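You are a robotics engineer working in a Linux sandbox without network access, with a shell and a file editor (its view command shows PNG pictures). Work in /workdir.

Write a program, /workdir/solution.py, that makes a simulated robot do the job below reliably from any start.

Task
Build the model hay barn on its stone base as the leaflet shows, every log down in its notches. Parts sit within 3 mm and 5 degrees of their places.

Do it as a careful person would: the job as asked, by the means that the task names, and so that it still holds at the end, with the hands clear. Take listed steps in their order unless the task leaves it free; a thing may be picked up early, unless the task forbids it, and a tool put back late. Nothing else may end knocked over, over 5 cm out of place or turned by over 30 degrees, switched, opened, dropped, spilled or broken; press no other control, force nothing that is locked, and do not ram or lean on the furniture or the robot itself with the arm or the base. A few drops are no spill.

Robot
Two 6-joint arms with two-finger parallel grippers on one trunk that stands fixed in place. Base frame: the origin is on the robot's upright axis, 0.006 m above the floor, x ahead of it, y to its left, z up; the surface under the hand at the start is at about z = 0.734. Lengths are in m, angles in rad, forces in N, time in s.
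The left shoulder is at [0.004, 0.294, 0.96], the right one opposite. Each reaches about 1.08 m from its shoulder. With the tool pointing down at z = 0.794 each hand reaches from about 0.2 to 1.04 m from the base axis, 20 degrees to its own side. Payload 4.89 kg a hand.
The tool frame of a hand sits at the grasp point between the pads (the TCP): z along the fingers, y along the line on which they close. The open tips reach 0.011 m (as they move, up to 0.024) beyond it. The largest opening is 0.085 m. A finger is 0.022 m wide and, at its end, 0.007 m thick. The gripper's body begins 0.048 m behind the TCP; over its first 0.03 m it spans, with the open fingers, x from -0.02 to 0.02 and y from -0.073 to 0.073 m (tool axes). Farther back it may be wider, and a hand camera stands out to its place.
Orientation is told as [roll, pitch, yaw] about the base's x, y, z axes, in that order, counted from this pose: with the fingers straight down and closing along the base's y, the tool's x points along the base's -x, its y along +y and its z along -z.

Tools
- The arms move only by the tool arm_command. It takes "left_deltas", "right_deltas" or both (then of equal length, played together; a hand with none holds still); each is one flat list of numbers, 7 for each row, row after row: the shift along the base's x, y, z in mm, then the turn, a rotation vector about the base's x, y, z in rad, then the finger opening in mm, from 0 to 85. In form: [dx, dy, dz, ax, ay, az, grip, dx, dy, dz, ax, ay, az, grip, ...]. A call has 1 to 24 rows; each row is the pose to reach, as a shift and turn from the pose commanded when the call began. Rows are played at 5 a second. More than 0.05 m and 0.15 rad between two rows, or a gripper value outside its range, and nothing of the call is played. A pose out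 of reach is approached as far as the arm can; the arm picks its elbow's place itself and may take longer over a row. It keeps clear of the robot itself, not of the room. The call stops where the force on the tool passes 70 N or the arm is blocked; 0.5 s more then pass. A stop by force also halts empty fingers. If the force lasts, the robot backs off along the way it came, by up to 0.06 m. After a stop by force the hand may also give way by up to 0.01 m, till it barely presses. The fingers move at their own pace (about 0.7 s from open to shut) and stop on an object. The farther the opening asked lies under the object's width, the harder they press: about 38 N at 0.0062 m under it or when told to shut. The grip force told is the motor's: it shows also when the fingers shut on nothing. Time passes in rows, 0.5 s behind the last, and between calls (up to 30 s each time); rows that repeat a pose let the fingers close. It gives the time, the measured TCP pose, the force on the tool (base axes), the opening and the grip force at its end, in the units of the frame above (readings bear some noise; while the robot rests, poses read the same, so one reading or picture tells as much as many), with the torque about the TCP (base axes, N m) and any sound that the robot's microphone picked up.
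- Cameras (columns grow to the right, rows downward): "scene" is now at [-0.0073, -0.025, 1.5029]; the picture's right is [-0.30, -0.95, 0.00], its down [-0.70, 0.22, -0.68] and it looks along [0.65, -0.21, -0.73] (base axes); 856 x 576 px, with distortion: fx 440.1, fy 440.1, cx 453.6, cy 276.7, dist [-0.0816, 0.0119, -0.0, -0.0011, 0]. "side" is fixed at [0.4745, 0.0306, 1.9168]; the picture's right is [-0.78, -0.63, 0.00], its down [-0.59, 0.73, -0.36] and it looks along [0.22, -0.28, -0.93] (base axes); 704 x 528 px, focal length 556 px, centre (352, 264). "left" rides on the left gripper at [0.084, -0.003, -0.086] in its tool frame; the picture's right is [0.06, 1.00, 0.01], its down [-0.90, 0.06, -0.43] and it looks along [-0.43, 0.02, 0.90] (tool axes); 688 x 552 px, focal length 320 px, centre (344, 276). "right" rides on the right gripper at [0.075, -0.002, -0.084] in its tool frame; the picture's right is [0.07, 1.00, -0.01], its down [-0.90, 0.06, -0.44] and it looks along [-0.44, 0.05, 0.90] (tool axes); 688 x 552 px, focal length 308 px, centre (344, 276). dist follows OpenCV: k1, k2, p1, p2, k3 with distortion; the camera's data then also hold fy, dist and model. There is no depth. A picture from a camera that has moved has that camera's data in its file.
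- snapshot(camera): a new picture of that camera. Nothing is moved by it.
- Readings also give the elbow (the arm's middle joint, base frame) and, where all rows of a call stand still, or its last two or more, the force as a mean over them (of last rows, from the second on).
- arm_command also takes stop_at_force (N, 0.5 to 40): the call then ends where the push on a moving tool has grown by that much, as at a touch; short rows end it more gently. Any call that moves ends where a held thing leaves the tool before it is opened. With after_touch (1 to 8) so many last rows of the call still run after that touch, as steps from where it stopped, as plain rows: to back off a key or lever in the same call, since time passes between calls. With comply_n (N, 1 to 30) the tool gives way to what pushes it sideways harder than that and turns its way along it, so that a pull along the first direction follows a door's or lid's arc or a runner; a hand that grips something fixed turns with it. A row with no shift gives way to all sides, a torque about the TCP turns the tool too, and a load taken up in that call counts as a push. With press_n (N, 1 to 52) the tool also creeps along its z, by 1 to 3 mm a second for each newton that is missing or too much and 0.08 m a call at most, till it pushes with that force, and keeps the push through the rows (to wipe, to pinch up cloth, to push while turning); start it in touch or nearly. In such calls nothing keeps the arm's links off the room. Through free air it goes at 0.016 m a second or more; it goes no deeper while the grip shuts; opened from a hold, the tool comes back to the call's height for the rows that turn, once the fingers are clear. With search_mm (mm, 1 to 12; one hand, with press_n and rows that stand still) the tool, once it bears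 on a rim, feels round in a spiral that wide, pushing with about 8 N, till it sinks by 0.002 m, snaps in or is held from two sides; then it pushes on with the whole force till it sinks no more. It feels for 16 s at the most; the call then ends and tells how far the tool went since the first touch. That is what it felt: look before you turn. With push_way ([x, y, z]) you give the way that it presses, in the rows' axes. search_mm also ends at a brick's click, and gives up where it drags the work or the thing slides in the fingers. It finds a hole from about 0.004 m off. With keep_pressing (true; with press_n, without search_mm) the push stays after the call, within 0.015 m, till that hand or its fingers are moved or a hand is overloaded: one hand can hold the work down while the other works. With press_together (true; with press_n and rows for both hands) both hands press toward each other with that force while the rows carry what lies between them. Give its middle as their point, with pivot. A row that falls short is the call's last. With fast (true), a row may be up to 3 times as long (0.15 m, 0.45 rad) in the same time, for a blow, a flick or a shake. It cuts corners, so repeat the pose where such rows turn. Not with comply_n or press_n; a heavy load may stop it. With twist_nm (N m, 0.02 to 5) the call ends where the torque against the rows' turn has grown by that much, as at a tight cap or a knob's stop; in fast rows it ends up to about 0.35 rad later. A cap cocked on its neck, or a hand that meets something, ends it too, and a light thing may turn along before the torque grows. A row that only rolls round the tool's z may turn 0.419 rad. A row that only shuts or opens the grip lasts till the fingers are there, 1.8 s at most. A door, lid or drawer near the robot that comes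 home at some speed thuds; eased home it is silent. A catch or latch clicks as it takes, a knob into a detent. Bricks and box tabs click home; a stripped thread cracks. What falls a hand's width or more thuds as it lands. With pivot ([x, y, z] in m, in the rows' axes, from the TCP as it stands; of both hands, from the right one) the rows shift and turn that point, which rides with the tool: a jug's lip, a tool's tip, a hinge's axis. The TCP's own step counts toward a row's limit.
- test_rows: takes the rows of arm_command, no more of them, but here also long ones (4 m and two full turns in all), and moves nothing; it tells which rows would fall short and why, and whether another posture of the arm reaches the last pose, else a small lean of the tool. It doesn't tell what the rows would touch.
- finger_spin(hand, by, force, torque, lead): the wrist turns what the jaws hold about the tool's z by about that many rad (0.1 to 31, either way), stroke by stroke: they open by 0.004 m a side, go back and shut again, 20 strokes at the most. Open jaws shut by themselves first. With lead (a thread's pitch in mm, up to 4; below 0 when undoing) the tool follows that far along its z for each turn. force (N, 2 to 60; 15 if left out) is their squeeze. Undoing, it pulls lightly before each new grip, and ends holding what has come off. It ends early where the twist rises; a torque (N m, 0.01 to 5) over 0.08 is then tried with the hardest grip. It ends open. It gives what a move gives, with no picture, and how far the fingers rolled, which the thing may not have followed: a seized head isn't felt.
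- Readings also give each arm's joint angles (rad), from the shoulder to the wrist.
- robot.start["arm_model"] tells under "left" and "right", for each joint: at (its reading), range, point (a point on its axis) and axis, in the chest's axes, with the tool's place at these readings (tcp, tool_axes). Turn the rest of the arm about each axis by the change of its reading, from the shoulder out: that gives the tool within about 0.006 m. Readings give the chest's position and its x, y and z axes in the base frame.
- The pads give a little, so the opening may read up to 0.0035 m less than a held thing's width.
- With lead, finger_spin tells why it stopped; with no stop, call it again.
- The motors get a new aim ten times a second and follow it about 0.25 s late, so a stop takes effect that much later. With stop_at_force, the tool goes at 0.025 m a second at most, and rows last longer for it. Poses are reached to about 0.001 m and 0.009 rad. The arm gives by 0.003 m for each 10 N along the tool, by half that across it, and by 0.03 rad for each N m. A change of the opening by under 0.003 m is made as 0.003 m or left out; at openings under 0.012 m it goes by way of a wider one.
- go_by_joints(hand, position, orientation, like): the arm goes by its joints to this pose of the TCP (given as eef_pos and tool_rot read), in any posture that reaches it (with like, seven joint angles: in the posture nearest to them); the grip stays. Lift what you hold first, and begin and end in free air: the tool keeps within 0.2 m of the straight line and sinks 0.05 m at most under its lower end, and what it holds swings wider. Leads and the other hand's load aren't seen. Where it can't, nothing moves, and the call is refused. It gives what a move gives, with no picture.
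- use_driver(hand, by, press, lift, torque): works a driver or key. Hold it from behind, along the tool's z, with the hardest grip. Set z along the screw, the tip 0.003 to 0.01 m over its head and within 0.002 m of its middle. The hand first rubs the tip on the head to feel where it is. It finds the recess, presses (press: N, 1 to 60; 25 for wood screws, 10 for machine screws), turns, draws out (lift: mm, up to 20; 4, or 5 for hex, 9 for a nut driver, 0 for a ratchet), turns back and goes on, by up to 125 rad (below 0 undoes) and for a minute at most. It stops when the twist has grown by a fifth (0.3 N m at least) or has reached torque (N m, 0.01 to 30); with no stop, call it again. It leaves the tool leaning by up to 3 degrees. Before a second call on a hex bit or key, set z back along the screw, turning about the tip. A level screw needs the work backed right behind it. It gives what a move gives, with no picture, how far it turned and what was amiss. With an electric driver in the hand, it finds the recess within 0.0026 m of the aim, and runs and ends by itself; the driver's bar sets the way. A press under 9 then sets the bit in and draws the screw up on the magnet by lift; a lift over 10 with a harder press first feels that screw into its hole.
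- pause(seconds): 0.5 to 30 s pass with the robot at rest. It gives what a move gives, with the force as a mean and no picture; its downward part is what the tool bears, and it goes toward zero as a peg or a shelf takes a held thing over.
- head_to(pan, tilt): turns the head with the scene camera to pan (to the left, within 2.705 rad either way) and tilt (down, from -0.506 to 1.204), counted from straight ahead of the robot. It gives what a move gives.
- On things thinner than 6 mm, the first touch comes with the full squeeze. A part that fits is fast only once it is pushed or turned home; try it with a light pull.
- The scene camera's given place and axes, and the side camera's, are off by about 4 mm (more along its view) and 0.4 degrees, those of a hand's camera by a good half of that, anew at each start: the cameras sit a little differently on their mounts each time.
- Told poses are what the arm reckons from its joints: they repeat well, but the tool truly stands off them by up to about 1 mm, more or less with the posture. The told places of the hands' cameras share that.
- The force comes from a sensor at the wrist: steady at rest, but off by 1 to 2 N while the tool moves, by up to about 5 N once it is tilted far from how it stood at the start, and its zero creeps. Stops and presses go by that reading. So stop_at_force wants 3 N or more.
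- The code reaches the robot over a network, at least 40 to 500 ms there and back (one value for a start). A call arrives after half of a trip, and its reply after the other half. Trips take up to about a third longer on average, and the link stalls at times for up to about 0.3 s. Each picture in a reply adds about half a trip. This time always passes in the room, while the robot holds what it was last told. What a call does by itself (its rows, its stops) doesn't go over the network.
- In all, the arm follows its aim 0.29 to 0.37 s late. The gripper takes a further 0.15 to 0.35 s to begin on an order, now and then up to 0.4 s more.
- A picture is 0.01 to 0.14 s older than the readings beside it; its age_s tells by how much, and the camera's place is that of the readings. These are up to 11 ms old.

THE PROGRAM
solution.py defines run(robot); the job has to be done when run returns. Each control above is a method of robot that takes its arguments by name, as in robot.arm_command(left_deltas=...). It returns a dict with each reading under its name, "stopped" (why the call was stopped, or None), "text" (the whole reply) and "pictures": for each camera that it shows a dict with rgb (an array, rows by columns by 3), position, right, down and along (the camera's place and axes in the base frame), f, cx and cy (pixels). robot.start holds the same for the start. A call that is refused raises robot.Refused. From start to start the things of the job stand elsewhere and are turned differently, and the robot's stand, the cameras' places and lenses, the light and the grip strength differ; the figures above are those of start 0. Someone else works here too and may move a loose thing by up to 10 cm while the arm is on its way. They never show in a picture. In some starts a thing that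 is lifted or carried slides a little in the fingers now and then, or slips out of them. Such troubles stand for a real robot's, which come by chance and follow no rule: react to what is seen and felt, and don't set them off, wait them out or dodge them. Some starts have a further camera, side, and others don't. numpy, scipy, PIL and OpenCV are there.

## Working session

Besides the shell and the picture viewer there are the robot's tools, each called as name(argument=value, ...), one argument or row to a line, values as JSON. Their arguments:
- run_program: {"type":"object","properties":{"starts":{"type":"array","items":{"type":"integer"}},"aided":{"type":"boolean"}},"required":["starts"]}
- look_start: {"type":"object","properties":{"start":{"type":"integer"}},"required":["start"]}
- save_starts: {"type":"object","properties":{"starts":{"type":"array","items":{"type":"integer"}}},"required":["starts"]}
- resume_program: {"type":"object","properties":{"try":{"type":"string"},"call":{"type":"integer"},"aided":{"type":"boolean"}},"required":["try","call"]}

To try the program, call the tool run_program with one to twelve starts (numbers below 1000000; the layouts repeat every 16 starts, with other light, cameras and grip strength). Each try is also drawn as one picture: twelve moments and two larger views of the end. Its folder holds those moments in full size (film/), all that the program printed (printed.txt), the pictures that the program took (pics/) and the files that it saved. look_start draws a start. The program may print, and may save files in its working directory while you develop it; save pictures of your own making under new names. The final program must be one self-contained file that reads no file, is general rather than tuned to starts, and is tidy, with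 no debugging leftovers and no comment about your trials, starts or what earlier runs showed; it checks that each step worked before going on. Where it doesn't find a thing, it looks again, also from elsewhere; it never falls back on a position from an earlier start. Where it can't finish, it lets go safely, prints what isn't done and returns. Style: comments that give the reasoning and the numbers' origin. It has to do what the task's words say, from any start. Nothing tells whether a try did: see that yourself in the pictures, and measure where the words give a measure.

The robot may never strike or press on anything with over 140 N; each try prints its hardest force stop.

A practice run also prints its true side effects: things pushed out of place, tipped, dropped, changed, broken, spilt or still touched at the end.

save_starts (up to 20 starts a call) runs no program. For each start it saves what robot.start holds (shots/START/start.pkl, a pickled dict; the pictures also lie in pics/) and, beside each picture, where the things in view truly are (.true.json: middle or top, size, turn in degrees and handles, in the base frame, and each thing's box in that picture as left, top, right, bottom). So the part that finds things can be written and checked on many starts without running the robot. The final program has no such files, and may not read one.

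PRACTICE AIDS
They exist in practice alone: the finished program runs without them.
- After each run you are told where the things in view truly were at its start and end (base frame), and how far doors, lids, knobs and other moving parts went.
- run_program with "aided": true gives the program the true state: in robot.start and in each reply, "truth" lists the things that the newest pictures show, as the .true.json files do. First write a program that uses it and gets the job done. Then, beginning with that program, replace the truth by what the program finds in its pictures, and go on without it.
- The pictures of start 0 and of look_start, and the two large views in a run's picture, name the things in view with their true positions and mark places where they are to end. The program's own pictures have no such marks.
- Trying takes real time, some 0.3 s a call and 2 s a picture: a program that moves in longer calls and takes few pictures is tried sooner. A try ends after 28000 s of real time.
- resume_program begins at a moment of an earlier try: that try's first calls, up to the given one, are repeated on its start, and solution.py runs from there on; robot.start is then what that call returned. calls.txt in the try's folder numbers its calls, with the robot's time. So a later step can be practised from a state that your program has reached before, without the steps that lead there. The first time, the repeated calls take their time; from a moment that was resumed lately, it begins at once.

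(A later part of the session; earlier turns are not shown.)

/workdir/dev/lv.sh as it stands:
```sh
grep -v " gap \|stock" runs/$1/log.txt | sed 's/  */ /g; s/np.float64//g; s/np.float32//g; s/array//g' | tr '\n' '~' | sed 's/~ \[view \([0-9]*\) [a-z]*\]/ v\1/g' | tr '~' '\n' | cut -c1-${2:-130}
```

```bash
cd /workdir; ls; wc -l src/*.py; sh dev/lv.sh 032_start451 | tail -80
```

```text
__pycache__
dev
final_v1.py
ls_start.py
mk.sh
mkfinal.sh
mont.py
pics
plot_layouts.py
runs
shots
solution.py
src
src_v1
src_v2
src_v3
src_v4
src_v5
start0
v
   324 src/10_geometry.py
   271 src/20_vision.py
   181 src/30_arm.py
   374 src/40_table.py
   366 src/50_plan.py
   535 src/60_job.py
  2051 total
 held [-0.1 -0.1 -0.3 -0.3 0.4 0.1] 0.95 11.9 v141
 held [ 0. -0. 0. -0.1 0.1 0. ] 0.94 11.9
 base [ 0. 0.2 0. -0.2] 0.94 False lean [ 1.4 -0.1 -0.6 -1.1] 0.48
 down [ 0.4 0.9 4.6 -0.1 -0.1 0.3] [ 0.5 -2.1 1.1] v142
 held [-0. 0.1 0.1 0.3 0. 0. ] 0.97 11.9 v143
 held [-0. 0. -0.1 0.1 0. 0. ] 0.97 11.9
 base [ 0.4 -0.3 -0. -0.1] 0.85 False lean [ 2.2 2. -0.2 -1.5] 0.43
 down [ 0.2 -0.6 5.3 0.2 0. 0.2] [ 0.5 -2.2 1.3] v144
 held [ 0. -0. 0.1 -0.1 0. -0. ] 0.96 11.9 v145
 held [-0. 0. 0. 0. -0.1 -0. ] 0.96 11.9
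 base [ 0.2 -0.2 -0. 0. ] 0.74 False lean [ 3. 3.7 -0.2 -1.5] 0.43
 down [ 1.2 0.5 5.7 0.2 -0.1 0.2] [ 1. -1.9 1.5] v146
 held [ 0. -0. 0. -0.1 0.1 -0. ] 0.96 11.9 v147
 held [-0. 0. -0.1 0.1 0. 0. ] 0.97 11.9
 base [0. 0. 0. 0.] 0.0 False lean [ 1.5 -0.2 -0.6 -0.9] 0.57
 down [-0.4 0.4 13.4 0.1 -0. 0.1] [ 0.2 -2.3 0.8] v148
 held [-0. -0. 0.1 -0.1 -0. 0. ] 0.95 11.9
!! the roof panel doesn't go down v149
base [ 697.2 -101.6 732.5 0.1 0.1 97.3] 0.77 v150
 held [-0. -0.1 -0.2 -0.1 -0.1 -0.1] 0.98 11.9
 put [ 506.2 -153.8 731.9 0. 0. -83.5] [-0.3 -0.6 -0.9 0.1 -0.1 -0.1] [ 0.1 -1.1 0.8] v151
 pick False True [-0.3 -0.5 -0.5 0. -0. 0.1] [0.86] v152
base [ 696.8 -102.9 734.2 0.3 0.1 97.5] 0.62 v153 v154 v155 v156 v157
studied [ 696.4 -103.2 731.9] 2 16 []
roof panel left (0, -14, 0, 0) [ 506. -154.] seat 803.1 v158
 pick False True [-0.6 0.3 0. 0. -0.2 -0.3] [0.92]
 gripped 936.1 11.9 [-0.6 0.5 0.3] v159
 held [ 0.2 0. 0.1 0.1 -0.3 -0.1] 0.94 11.9 v160
 held [ 0.3 0. 0.3 0.1 -0.2 0. ] 0.94 11.9
 base [-0. -0.3 0. -0.1] 0.91 False lean [ 0.2 -0.7 -0. -0.7] 0.54
 down [ 0.1 -1. 9.5 -0.2 -0.4 -0.1] [-1.1 0.4 0.9] v161
 held [-0.2 -0.2 -0. -0.6 -0.3 -0.1] 0.92 11.9 v162
 held [ 0. -0.1 0. -0.2 -0. 0. ] 0.92 11.9
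 base [ 0.2 -0.1 0. 0.1] 0.73 False lean [ 0.8 -2.7 0.2 -0.6] 0.62
 down [ 0.5 0.5 4.8 -0.3 -0.4 -0.1] [-0.1 0.1 0.6] v163
 held [0. 0. 0. 0.1 0. 0. ] 0.94 11.9 v164
 held [-0. -0. -0.2 0. -0.1 -0. ] 0.93 11.9
 base [ 0.2 0.2 0. -0.2] 0.92 False lean [-0.6 -4.1 0.5 0.6] 0.57
 down [ 0.2 -1.3 5.5 -0. 0.1 -0.3] [-0.4 0.3 0.7] v165
 held [ 0. 0. 0.2 -0. -0. 0. ] 0.97 11.9 v166
 held [-0.1 -0. -0.3 0. 0.1 -0. ] 0.96 11.9
 base [ 0.2 0.1 0. -0.1] 0.89 False lean [ 0.3 -0.8 0.4 -0.3] 0.52
 down [ 1. -0.7 11.5 -0.2 0.2 -0.4] [-1. 0.4 0.6] v167
 held [ 0.1 -0. 0.4 -0.1 -0.3 -0. ] 0.89 11.9 v168
 held [-0. -0. -0.1 -0. 0. 0. ] 0.91 11.9
 base [ 0.4 -0. 0. 0. ] 0.75 False lean [ 0.7 -3.3 0.3 -0.3] 0.57
 down [-0.7 -1.2 12.7 -0.1 -0.2 -0.1] [-0.2 0.4 -0.7] v169
 held [-0. -0. 0.1 -0. -0.1 -0. ] 0.92 11.9
!! the roof panel doesn't go down v170
base [ 699.8 -102.5 732.1 0.1 0.1 97.3] 0.78 v171
 held [-0. -0. -0.3 -0. 0.1 0. ] 0.94 11.9
 put [506.2 -33.8 731.9 0. 0. -83.9] [-0.2 -0.2 -0.4 -0.1 -0.1 -0.1] [-0.3 0.3 0. ] v172
 pick False True [ 0.3 0.2 -0.7 0. -0. -0.1] [0.85] v173
base [ 699.1 -101.9 731.7 0. 0.4 97.7] 0.84 v174 v175 v176 v177 v178
studied [ 699.8 -102.5 732.1] 2 16 []
roof panel left (0, -14, 0, 0) [506. -34.] seat 985.8 v179
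 pick False True [-0. 0.3 0.1 0. -0. -0.3] [0.86]
 gripped 1019.6 11.9 [-0.5 0.3 0.7] v180
 held [-0.2 0. 0. -0. 0.1 0.1] 0.95 11.9 v181
 held [-0. -0. -0. 0. 0.2 -0.1] 0.97 11.9
 base [-0.4 -0.7 -0. 0.2] 0.9 False lean [0.6 0.4 0.3 0.5] 0.87
 down [-0.3 -0.3 -0.2 -0.1 -0. -0.3] [-1.4 0.2 0.7] v182
 held [ 0. 0. 0.2 0. -0.1 -0.1] 0.94 11.9
 shift [-0.4 1. 0. ] [-0.2 0.3 0.5] [-0.8 0.8 0. ] v183
 base [-0.2 2.4 -0. 0.1] 0.53 True lean [1.1 0.5 0.2 0.2] 0.86
 done [-0.3 0.2 0.3 -0.1 -0.1 0.1] 0.9 0.5
roof panel left (0, -14, -16, 0) [893. 139.] seat 1033.2 v184
 pick False True [-5. 4.4 1.2 0.1 -0.2 -0.1] [0.72]
 gripped 1044.6 11.9 [-0.4 1.1 3.8] v185
 held [-0.2 0.1 2.1 0.4 -0.6 0. ] 0.84 11.9 v186
 held [ 0. 0.1 -0.1 0.1 0.1 0. ] 0.89 11.9
 base [-0.1 -0. 0. 0.4] 0.82 False lean [0.6 1.3 0.3 0.2] 0.8
 down [ 0.3 -0.1 -0.2 0.2 -0.1 -0.2] [-0.5 1.3 1.5] v187
 held [ 0. -0.1 0.2 -0.3 -0.1 -0.1] 0.85 11.9
 shift [0.4 2.9 0. ] [ 0.1 -1.1 -0.1] [-2.4 1.3 2.3] v188
 base [-0.1 0.3 0. 0.5] 0.8 False lean [ 0.4 1.5 0.2 -0.2] 0.8
 done [ 0.2 -1.2 -0.7 0.1 -0.2 -0. ] 0.89 1.2 v189
base [ 699.6 -102.3 731.8 -0.1 0.1 97.5] 0.76
!! The barn is built.
cpu 138.402037387
```

```bash
cd /workdir; cat src/60_job.py
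```

```text
# --------------------------------------------------------------------------
# The job
# --------------------------------------------------------------------------

TOUCH = 4.0       # N: just over the noise of a moving wrist sensor, and too little to shift the base
WELL_IN = 2.7     # this near to its seat a part is past the notches' bevels, and drops home when let go
PATIENCE = 120    # steps of work: each of the 17 parts takes one or two, and each setback a few more


class Setback(Exception):
    """A step didn't work out.  With `place`, things there have to be looked at anew."""

    def __init__(self, message, place=None):
        super().__init__(message)
        self.place = place


class BarnSetback(Setback):
    """A setback after which the barn itself has to be looked at anew."""


class Builder:
    def __init__(self, robot):
        self.robot = robot
        self.arms = [Arm(robot, "left"), Arm(robot, "right")]
        self.table = self.planner = None
        self.grasps = {}         # how each arm last took hold of a part
        self.doubts = []         # places that have to be looked at anew
        self.barn_in_doubt = False
        self.tries = Counter()   # how often each seat has been tried
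        self.unfound = None      # the parts that the last search of the table didn't turn up
        self.dead_ends = 0

    # ---- moving about

    def go(self, arm, goal, opening=None):
        opening = arm.opening if opening is None else opening
        way = self.planner.way(arm, goal, opening)
        arrived = way and arm.follow(way, opening)
        self.check_load(arm)
        if not arrived:
            raise Setback(f"the {arm.side} arm didn't get through")

    def travel(self, arm, goal, opening=None):
        self.park(self.planner.other(arm))
        self.go(arm, goal, opening)

    def park(self, arm):
        if norm(arm.aim - arm.rest) > 20:
            self.go(arm, arm.rest)

    def check_load(self, arm):
        if arm.load and arm.width < BOARD_TOP / 2:
            (shape, held), arm.load = arm.load, None
            LOG_("drop at", desc(arm.tool), "barn", desc(inv(self.table.barn) @ arm.tool))
            raise Setback(f"a {shape.name} slipped out", apply(arm.tool @ held, shape.middle))

    # ---- finding things

    def head_picture(self, pan):
        self.robot.head_to(pan=pan, tilt=0.8)
        return self.robot.snapshot(camera="scene")["pictures"]["scene"]

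    def survey(self):
        """Find the table and the base."""
        for arm in self.arms:
            calibrated = arm.calibrate_on_fingers()
            arm.move(arm.rest)
            if not (calibrated or arm.calibrate_on_fingers()):
                print(f"the {arm.side} camera doesn't make out its fingers; going by its told place")
        for pan in (-0.2, 0.1, -0.5):
            picture = self.head_picture(pan)
            self.table = Table(picture)
            self.planner = Planner(self.table, self.arms)
            if self.find_barn():
                self.table.align(picture)
                self.table.observe(self.table.head_view(picture))
                self.measure_base()
                return
            for arm in self.arms:
                self.park(arm)
        raise Setback("the stone base is nowhere to be seen")

    def measure_base(self):
        """Each hand measures the base from several sides.  The arms are off their told poses by about
        a millimetre, each in its own way; from here on they go by the mean of what they have seen."""
        table, seen = self.table, {}
        for arm in self.arms:
            matches = []
            for height, roll in ((200, -2), (200, 0), (200, 2), (120, 1.5), (120, 0), (120, -1.5)):
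                T = arm.viewpoint(table.barn[:3, 3], height, 0) @ turned(Z, roll)
                if self.planner.is_clear(arm, T, 85, self.planner.obstacles(), 20):
                    self.travel(arm, T, 85)
                    view = arm.look(table)
                    T = best_of(view, table.built, table.barn, grid((6, 1), (6, 1), (4, 2)))
                    T, support = fit([view], table.built, T, (2, 2, 2, 0.01, 0.01, 0.01), reach=(4, 3, 2))
                    matches += [view.match(BASE, T, 2)] if support > 0.65 else []
            if matches:
                seen[arm] = arm.calibrate_on_base(matches, table.barn)
        if seen:
            table.barn = level(np.mean([T for T, _ in seen.values()], 0))
            table.top[2, 3] = table.barn[2, 3]
        for arm, (T, runout) in seen.items():
            arm.correct((table.barn - T)[:3, 3], runout)

    def look_at(self, point):
        arm, T = self.planner.lookout(point)
        self.travel(arm, T, None if arm.load else 85)
        return arm, arm.look(self.table)

    def find_barn(self):
        """Measure from above where the barn stands.  Returns whether it was found."""
        table = self.table
        near = grid((27, 3), (27, 3), (20, 5), FIXED, FIXED, (4 * DEG, 2 * DEG))
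        wide = grid((44, 4), (44, 4), FIXED, FIXED, FIXED, (30 * DEG, 3 * DEG))
        # Someone may have moved it by up to 10 cm.  Each place gets a look of its
        # own, since with the base half out of sight one sill passes for the other.
        around = sorted(grid((75, 75), (75, 75)), key=norm)
        for step, moves in [(SAME, [near])] + [(step, [wide, near]) for step in around]:
            T = table.barn @ step
            arm, view = self.look_at(T[:3, 3])
            others = arm.carried() + table.lying()
            for batch in moves:
                T = best_of(view, table.built, T, batch, others)
            T, support = fit([view], table.built, T, (3, 3, 5, 0.002, 0.002, 0.03), others, reach=(5, 3, 2))
            LOG_("base", desc(T), round(support, 2))
            if support > table.least_support():
                # Anything less is better measured by see_barn, or is the lean of
                # the walls: each course of two logs has 0.4 mm of play to either side.
                if seat_error(BASE, T, table.barn) > 1.5 + 0.2 * len(table.built):
                    table.barn = level(T)
                return True
        return False

    def take_stock(self):
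        """See every part from near, and look all over the table for any that are still missing."""
        table, seen_from = self.table, []
        cells = table.cells
        spots = [cells[int(i * len(cells)), int(j * cells.shape[1])]
                 for j in (0.87, 0.62, 0.38, 0.13) for i in (0.75, 0.47, 0.18)]
        while True:
            coarse = [part.middle for part in table.loose if part.grain > 1.6]
            to_see = [place for place in coarse if all(norm((place - p)[:2]) > 40 for p in seen_from)]
            if to_see:
                # From left to right, so that each arm comes out only once.
                first = max(to_see, key=lambda place: place[1])
                place = np.mean([place for place in to_see if norm(place - first) < 250], 0)
                place = first if any(norm(place - p) < 40 for p in seen_from) else place
            elif table.missing() and spots:
                place = spots.pop(0)
            else:
                return
            seen_from.append(place)
            puzzling = table.observe(self.look_at(place)[1])
            LOG_("stock", place, len(coarse), len(table.loose), puzzling)
            for odd in puzzling:
                if table.missing() and not to_see and norm((odd - place)[:2]) < 220:
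                    self.study(odd)

    def study(self, place):
        """Find out how things lie round a place, however they may have fallen."""
        arm, view = self.look_at(place)
        views, middle = [view], arm.aim
        for shift in (X, Y, -X, -Y):
            self.go(arm, arm.drawn_in(middle @ pose(45 * shift)))
            views.append(arm.look(self.table))
        self.table.sort_out(views, place)
        LOG_("studied", place, len(self.table.loose), len(self.table.built), [s.name for s in self.table.missing()])

    def see_part(self, view, part):
        """Measure a loose part from near.  Returns whether the picture bears it out."""
        others, found = self.table.standing() + self.table.lying(part), []
        askew = self.table.is_askew(part)
        spread = (3, 3, 1.5, 0.05, 0.02, 0.03) if askew else (3, 3, 0.5, 0.003, 0.003, 0.03)
        moves = grid((30, 1), (4, 1)) if askew else grid((36, 1), (14, 1), FIXED, FIXED, FIXED, (3 * DEG, DEG))
        frame = along(part.middle, part.T[:3, 0])
        attitude = inv(frame) @ part.T @ pose(part.shape.middle)
        # From afar, a log's length or the side that it lies on may have been mistaken.
        for shape, roll in itertools.product(LOGS, (0, np.pi / 2)) if part.shape in LOGS else [(part.shape, 0)]:
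            pieces = [(shape, attitude @ turned(X, roll) @ pose(-shape.middle))]
            T = best_of(view, pieces, frame, moves, others)
            T, support = fit([view], pieces, T, spread, others, reach=(4, 3, 2))
            found.append((support, shape, T @ pieces[0][1]))
        support, shape, T = likeliest(view, found, others)
        LOG_(" pick", askew, shape is part.shape, desc(inv(part.T) @ T), [round(entry[0], 2) for entry in found])
        if support > 0.62:
            part.shape, part.T, part.grain = shape, Part(shape, T).T, 0.0
        return support > 0.62

    def see_load(self, arm):
        """Returns a picture from this hand, in which its load has been measured."""
        view = arm.look(self.table)
        if not self.measure_load(arm, view):
            raise Setback(f"the {arm.load[0].name} can't be made out in the fingers")
        return view

    def measure_load(self, arm, view):
        """Find how the part sits in the fingers, where it may have slid or swung.  Returns whether that worked."""
        (shape, held), others = arm.load, self.table.standing()
        pads = pose(Z * (tip_reach(arm.width) - 8))
        pieces, found = [(shape, inv(pads) @ held)], []
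        slid = grid((12, 1), FIXED, (14, 2), FIXED, (12 * DEG, 2 * DEG))
        # This near to the camera, a millimetre is up to five pixels.
        fine = grid((1, 0.5), (1.5, 0.5), (2, 1), FIXED, (2 * DEG, DEG), (2 * DEG, DEG))
        crooked = grid(FIXED, FIXED, (14, 2), (28 * DEG, 4 * DEG), (36 * DEG, 3 * DEG))
        lengthwise = np.array([pose(shift * held[:3, 0]) for shift in range(-100, 101)])
        for moves, spread in (([fine, slid, lengthwise, fine], (2, 0.5, 2, 0.01, 0.04, 0.01)),
                              ([crooked, lengthwise, crooked, slid, fine], (2, 1, 2, 0.05, 0.04, 0.03))):
            T = view.tool @ pads
            for batch in moves:
                T = best_of(view, pieces, T, batch, others)
            T, support = fit([view], pieces, T, spread, others, reach=(5, 3, 2))
            LOG_("  held", desc(inv(held) @ inv(view.tool) @ T @ pieces[0][1]), round(support, 2), round(arm.width, 1))
            found.append((support, inv(view.tool) @ T @ pieces[0][1]))
            if support > 0.8:
                break
        support, held = max(found, key=lambda entry: entry[0])
        if support > 0.6:
            arm.load = shape, held
            return True
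        # It may have slipped out this very moment; then the fingers shut now.
        arm.grip(0)
        self.check_load(arm)
        return False

    def see_barn(self, view, others):
        """Measure the base, and the timbers that bear the next part.  The walls may lean a little, since
        the notches have play, so what is returned is the barn's pose as these timbers tell it."""
        table = self.table
        standing, bearers = table.standing(), table.bearers()
        T = best_of(view, table.built, table.barn, grid((4, 1), (4, 1), FIXED, FIXED, FIXED, (DEG, DEG)), others)
        top, support = fit([view], table.built[bearers], T, (2, 2, 0.25, 0.001, 0.001, 0.02),
                           standing[:bearers.start] + standing[bearers.stop:] + others)
        base, base_support = fit([view], table.built[:1], table.barn, (0.5, 0.5, 0.05, 1e-4, 1e-4, 0.003),
                                 standing[1:] + others, reach=(5, 3, 2))
        in_sight = len(view.edges(BASE, base, standing[1:] + others)[0]) > 80
        LOG_("  base", desc(inv(table.barn) @ base)[[0, 1, 2, 5]], round(base_support, 2), in_sight, "lean", desc(inv(table.barn) @ top)[[0, 1, 2, 5]], round(support, 2))
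        # From this near, each timber's own play is more than a pixel, so together they may fit badly.
        if support < 0.4 or in_sight and max(support, base_support) < table.least_support():
            raise BarnSetback("the barn doesn't look as it should")
        if in_sight and base_support > 0.6:
            # The base may creep a little as it is built on.  The mean damps the error of one picture.
            table.barn = level((table.barn + raised(base, table.height - base[2, 3])) / 2)
        return top

    # ---- taking a part

    def close_on(self, arm, goal, grasp, shape):
        """Go the last bit to the goal and shut the fingers, or else come back."""
        start = arm.aim
        if arm.move(goal, step=5, stop_at_force=TOUCH + 1):
            arm.grip(0)
            LOG_("  gripped", arm.reply["clock"], round(arm.width, 1), arm.force)
            # The pads give by up to 3.5 mm.
            if arm.width > BOARD_TOP / 2 and abs(arm.width - grasp.width) < 5:
                self.grasps[arm] = grasp
                return
            arm.grip(max(grasp.opening, min(arm.width + 6, 85)))
        arm.move(start, step=10)
        self.planner.failed.append(goal)
        raise Setback(f"the fingers didn't get hold of the {shape.name}", goal[:3, 3])

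    def approach(self, arm, part, goal, opening):
        """Hover over the goal and measure the part from there, since it may have been moved."""
        table, hover = self.table, backed_off(goal, HOVER)
        # Wide open, the fingers hide less of the part.
        wide = self.planner.is_clear(arm, hover, 70, self.planner.obstacles(part), 4)
        self.travel(arm, hover, max(opening, 70) if wide else opening)
        view = arm.look(table)
        if not self.see_part(view, part):
            table.loose.remove(part)
            table.observe(view)
            self.planner.failed.append(goal)
            moved = not table.missing() and not any(part.overlaps(other) for other in table.loose)
            table.loose = [other for other in table.loose if not part.overlaps(other)]
            raise Setback(f"the {part.shape.name} doesn't lie as it did", None if moved else part.middle)
        table.observe(view)

    def slide(self, move):
        arm, part, expected = move.arm, move.part, move.part.middle
        self.approach(arm, part, move.tool, 0)
        goal = pose(part.middle - expected) @ move.tool
        arm.move(raised(goal, HOVER / 2), opening=0)
        touched = self.lower(arm, goal, -Z)
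        LOG_("  touch", desc(inv(goal) @ arm.tool), (arm.tool - goal)[:3, 3], arm.force)
        if touched and (arm.tool - goal)[2, 3] < 5:
            # The arm gives by 0.3 mm for each newton, so this presses with about 4 N more.
            goal = raised(arm.tool, -1.2)
            arm.play([goal] + arm.line(goal, pose(move.shift) @ goal, 5), stop_at_force=15)
            LOG_("  slid", (arm.tool - goal)[:3, 3], arm.force)
            part.T = pose((arm.tool - goal)[:3, 3] * (1, 1, 0)) @ part.T
        self.planner.failed.append(move.tool)
        arm.move(arm.drawn_in(raised(arm.aim, HOVER)), step=10)
        self.table.loose = [other for other in self.table.loose if other is not part]
        self.doubts.append(part.middle)

    def pick(self, move):
        arm, grasp, table, shape = move.arm, move.grasp, self.table, move.part.shape
        planned = move.start @ grasp.tool
        self.approach(arm, move.part, planned, grasp.opening)
        goal = min(alike(shape, move.part.T), key=lambda T: norm(turn_between(T, move.start))) @ grasp.tool
        if not (move.part.shape is shape and norm(turn_between(goal, planned)) < 10 * DEG and arm.reaches(goal, -4)
                and self.planner.is_clear(arm, goal, grasp.opening, self.planner.obstacles(move.part), 0.5)):
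            raise Setback(f"the {shape.name} needs another grasp")
        arm.move(backed_off(goal, HOVER - 8), opening=grasp.opening)
        self.close_on(arm, goal, grasp, shape)
        table.loose = [part for part in table.loose if part is not move.part]
        arm.load = shape, inv(grasp.tool)
        arm.move(arm.drawn_in(raised(goal, HOVER)), step=15)
        self.check_load(arm)
        self.see_load(arm)

    def hand_over(self, giver):
        """Pass a part that was taken by its side or back to the other hand.  Returns that arm."""
        taker, shape, opening = self.planner.other(giver), giver.load[0], self.grasps[giver].opening
        plan = self.planner.meeting(giver, giver.load, opening)
        if plan is None:
            raise Setback(f"the {shape.name} can't be passed on as it is held")
        grasp, taking, T = plan
        LOG_(" hand over", grasp.params, desc(T))
        self.travel(giver, T @ inv(giver.load[1]))
        self.go(taker, T @ taking @ pose(-Z * HOVER), grasp.opening)
        self.see_load(giver)
        goal = giver.tool @ giver.load[1] @ taking
        if too_close(hand_shape(opening), giver.tool, hand_shape(grasp.opening), goal, 2):
            raise Setback(f"the {shape.name} has slid too far to be passed on")
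        taker.move(goal @ pose(-Z * 35), step=10)
        self.close_on(taker, goal, grasp, shape)
        giver.grip(opening)
        giver.load, taker.load = None, (shape, inv(taking))
        giver.move(giver.aim @ pose(-Z * HOVER), step=10)
        self.park(giver)
        self.see_load(taker)
        return taker

    # ---- putting it down

    def lower(self, arm, goal, way):
        """Come down along `way`, slowly over the last bit, till the part bears.  Returns whether it does."""
        near, beyond = pose(-14 * way) @ goal, pose(5 * way) @ goal
        free = arm.play(arm.line(arm.aim, near, 4) + arm.line(near, beyond, 1.5), stop_at_force=TOUCH)
        self.check_load(arm)
        return not free

    def let_go(self, arm, distance):
        arm.grip(self.grasps[arm].opening)
        arm.load = None
        arm.settle()
        arm.move(arm.drawn_in(backed_off(arm.aim, distance)), step=10)

    def set_down(self, arm):
        shape, held = arm.load
        spot = self.planner.free_spot(arm, self.grasps[arm].face)
        if spot is None:
            raise Setback(f"there is no room to set the {shape.name} down")
        self.travel(arm, raised(spot @ inv(held), HOVER))
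        # If the part can't be made out, the table is found by touch alone.
        seen = self.measure_load(arm, arm.look(self.table))
        hover = arm.aim
        self.lower(arm, spot @ inv(arm.load[1]), -Z)
        if seen and apply(arm.tool @ arm.load[1], shape.corners)[:, 2].min() > self.table.height + 10:
            arm.move(hover, step=10)
            self.planner.taken.append((shape, spot))
            raise BarnSetback(f"something lies where the {shape.name} was to be set down", spot[:3, 3])
        LOG_("  put", desc(spot), desc(inv(spot) @ arm.tool @ arm.load[1]), arm.force)
        self.let_go(arm, HOVER)
        part = Part(shape, spot)
        if not self.see_part(arm.look(self.table), part):
            raise Setback(f"the {shape.name} didn't stay as it was set down", part.middle)
        self.table.loose.append(part)

    def lower_anywhere(self, arm):
        """The last resort: feel the way straight down, so that the part doesn't fall when it is let go."""
        self.lower(arm, arm.drawn_in(raised(arm.aim, self.table.height + LOG - arm.aim[2, 3])), -Z)
        self.let_go(arm, HOVER)

    def seat(self, move):
        arm, table, shape = move.arm, self.table, move.part.shape
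        inner, top, down = inv(table.barn) @ move.end, table.barn, -(table.barn @ move.seat)[:3, 2]

        def tool_at(height, aside=0 * X):
            return pose(-height * down) @ top @ inner @ pose(aside) @ inv(arm.load[1])

        def too_high():
            return off_place(shape, arm.tool @ arm.load[1], top @ inner)[2]

        self.travel(arm, arm.drawn_in(tool_at(OVER_SEAT)))
        # A notch takes a part from 1 mm off.  If that isn't enough, the aim is moved by as much.
        for aside in (0 * X, Y, -Y, X, -X):
            view = self.see_load(arm)
            top = self.see_barn(view, arm.carried())
            if not (arm.reaches(tool_at(0), -8) and self.planner.is_clear(
                    arm, tool_at(0), move.grasp.opening, self.planner.obstacles(), 0)):
                raise Setback(f"the {shape.name} has slid too far in the fingers")
            borne = self.lower(arm, tool_at(0, aside), down)
            LOG_("  down", desc(inv(top @ inner) @ arm.tool @ arm.load[1]), arm.force)
            if too_high() > WELL_IN or shape is PANEL:
                # It may have slid in the fingers on the way, and a panel has no notch to make up for that.
                self.see_load(arm)
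            if WELL_IN < too_high() < 2 * NOTCH_DEPTH and shape is not PANEL:
                # Caught on a notch's bevel: pushed gently and free to give way, it slides in.
                arm.play([arm.aim] * 8, press_n=8, comply_n=1, push_way=down.tolist())
                arm.settle()
                self.check_load(arm)
                LOG_("  push", desc(inv(top @ inner) @ arm.tool @ arm.load[1]), arm.force)
            if borne and too_high() <= WELL_IN:
                break
            arm.move(tool_at(OVER_SEAT, aside), step=10)
        else:
            raise BarnSetback(f"the {shape.name} doesn't go down")
        # Moved to its very place while still in hand, the part sets the walls under it upright.
        # A panel that has yet to tip onto the slope is only moved lengthwise.
        now, place = arm.tool @ arm.load[1], table.barn @ move.seat
        shift = -apply(inv(place), now[:3, 3]) * (1, off_place(shape, now, place)[2] < NOTCH_DEPTH, 0)
        if norm(shift) > 0.5:
            arm.play([pose(place[:3, :3] @ shift.clip(-2, 2)) @ arm.aim] * 2)
            LOG_("  shift", shift, apply(inv(place), (arm.tool @ arm.load[1])[:3, 3]), arm.force)
        self.let_go(arm, OVER_SEAT)
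        self.tries[id(move.seat)] += 1
        self.check_seat(arm.look(table), shape, move.seat)

    def check_seat(self, view, shape, seat):
        """Count a part as built if the picture shows it in its seat, else as loose."""
        table = self.table
        top = self.see_barn(view, [(shape, table.barn @ seat)])
        seated = best_of(view, [(shape, SAME)], top @ seat, grid((8, 1), (2, 1)), table.standing())
        # One picture tells depth poorly.  If the part seems to lie below its
        # seat, which can't be, it is measured again as lying right on it.
        for spread in ((2, 2, 3, 0.02, 0.04, 0.02), (2, 2, 0.1, 0.001, 0.001, 0.02)):
            T, support = fit([view], [(shape, SAME)], seated, spread, table.standing(), reach=(6, 3, 2))
            if (inv(seated) @ T)[2, 3] > -0.5:
                break
        error = seat_error(shape, T, table.barn @ seat)
        LOG_("  done", desc(inv(table.barn @ seat) @ T), round(support, 2), round(error, 1))
        if support < 0.62:
            raise BarnSetback(f"the {shape.name} isn't in its seat")
        # Laying it a third time wouldn't better a part that is just within the task's measure.
        if error > (IN_PLACE if self.tries[id(seat)] < 2 else 3):
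            table.loose.append(Part(shape, T))
            raise BarnSetback(f"the {shape.name} is {error:.1f} mm off its place")
        table.built.append((shape, seat))

    # ---- the whole barn

    def work(self):
        """Do the most pressing thing.  Returns whether there is more to do."""
        table = self.table
        loaded = [arm for arm in self.arms if arm.load]
        if self.barn_in_doubt:
            # Nothing can be planned, or even set down, without knowing where
            # it stands.  But a look past a load isn't taken as the last word.
            self.find_barn()
            if not loaded:
                self.barn_in_doubt = False
                self.doubts.append(table.barn[:3, 3])
        if loaded:
            self.set_down(loaded[0])
        elif self.doubts:
            self.study(self.doubts.pop())
        elif table.next_step() is None:
            # With the hands off it, the barn must still stand as it was built.
            if self.find_barn():
                return False
            self.dead_ends += 1
            self.study(table.barn[:3, 3])
        elif self.unfound is None or table.missing() - self.unfound:
            self.take_stock()
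            if table.missing():
                self.study(table.barn[:3, 3])
            self.unfound = table.missing()
        elif move := self.planner.next_move():
            self.carry_out(move)
        else:
            # Before giving up, everything that matters is looked at and tried afresh.
            self.dead_ends += 1
            self.planner.failed.clear()
            self.unfound = None
            suspect = [table.next_step()[0], *(table.counts() - KIT)]
            for part in table.loose[:]:
                if part.shape in suspect:
                    table.loose.remove(part)
                    self.doubts.append(part.middle)
        return self.dead_ends < 3

    def carry_out(self, move):
        if isinstance(move, Slide):
            LOG_("slide", move.part.shape.name, move.arm.side, desc(move.tool), move.shift)
            self.slide(move)
            return
        LOG_(move.part.shape.name, move.arm.side, move.grasp.params, move.start[:2, 3].round(), "seat" if move.seat is not None else "table", move.arm.reply["clock"])
        self.pick(move)
        if move.seat is not None:
            self.seat(move)
        else:
            self.set_down(self.hand_over(move.arm) if move.grasp.face else move.arm)

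    def build(self):
        for _ in range(PATIENCE):
            try:
                if not self.work():
                    return
            except Setback as setback:
                print(setback)
                self.doubts += [] if setback.place is None else [setback.place]
                self.barn_in_doubt |= isinstance(setback, BarnSetback)

    def finish(self):
        """Put down what is still in hand, bring the hands clear, and tell what isn't done."""
        for arm in sorted(self.arms, key=lambda arm: not arm.load):
            for step in [self.set_down, self.lower_anywhere]:
                with suppress(Setback, self.robot.Refused):
                    if arm.load:
                        step(arm)
            try:
                self.park(arm)
            except Setback:
                arm.move(arm.drawn_in(backed_off(arm.aim, 2 * HOVER)), step=10)
        undone = KIT - Counter(shape for shape, _ in self.table.built)
        if undone:
            print("Not in place on the barn:", ", ".join(f"{count} x {shape.name}" for shape, count in undone.items()))
        else:
            print("The barn is built.")


def run(robot):
    builder = Builder(robot)
    try:
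        builder.survey()
        builder.build()
    except (Setback, robot.Refused) as trouble:
        print("Giving up:", trouble)
    finally:
        builder.finish()
```

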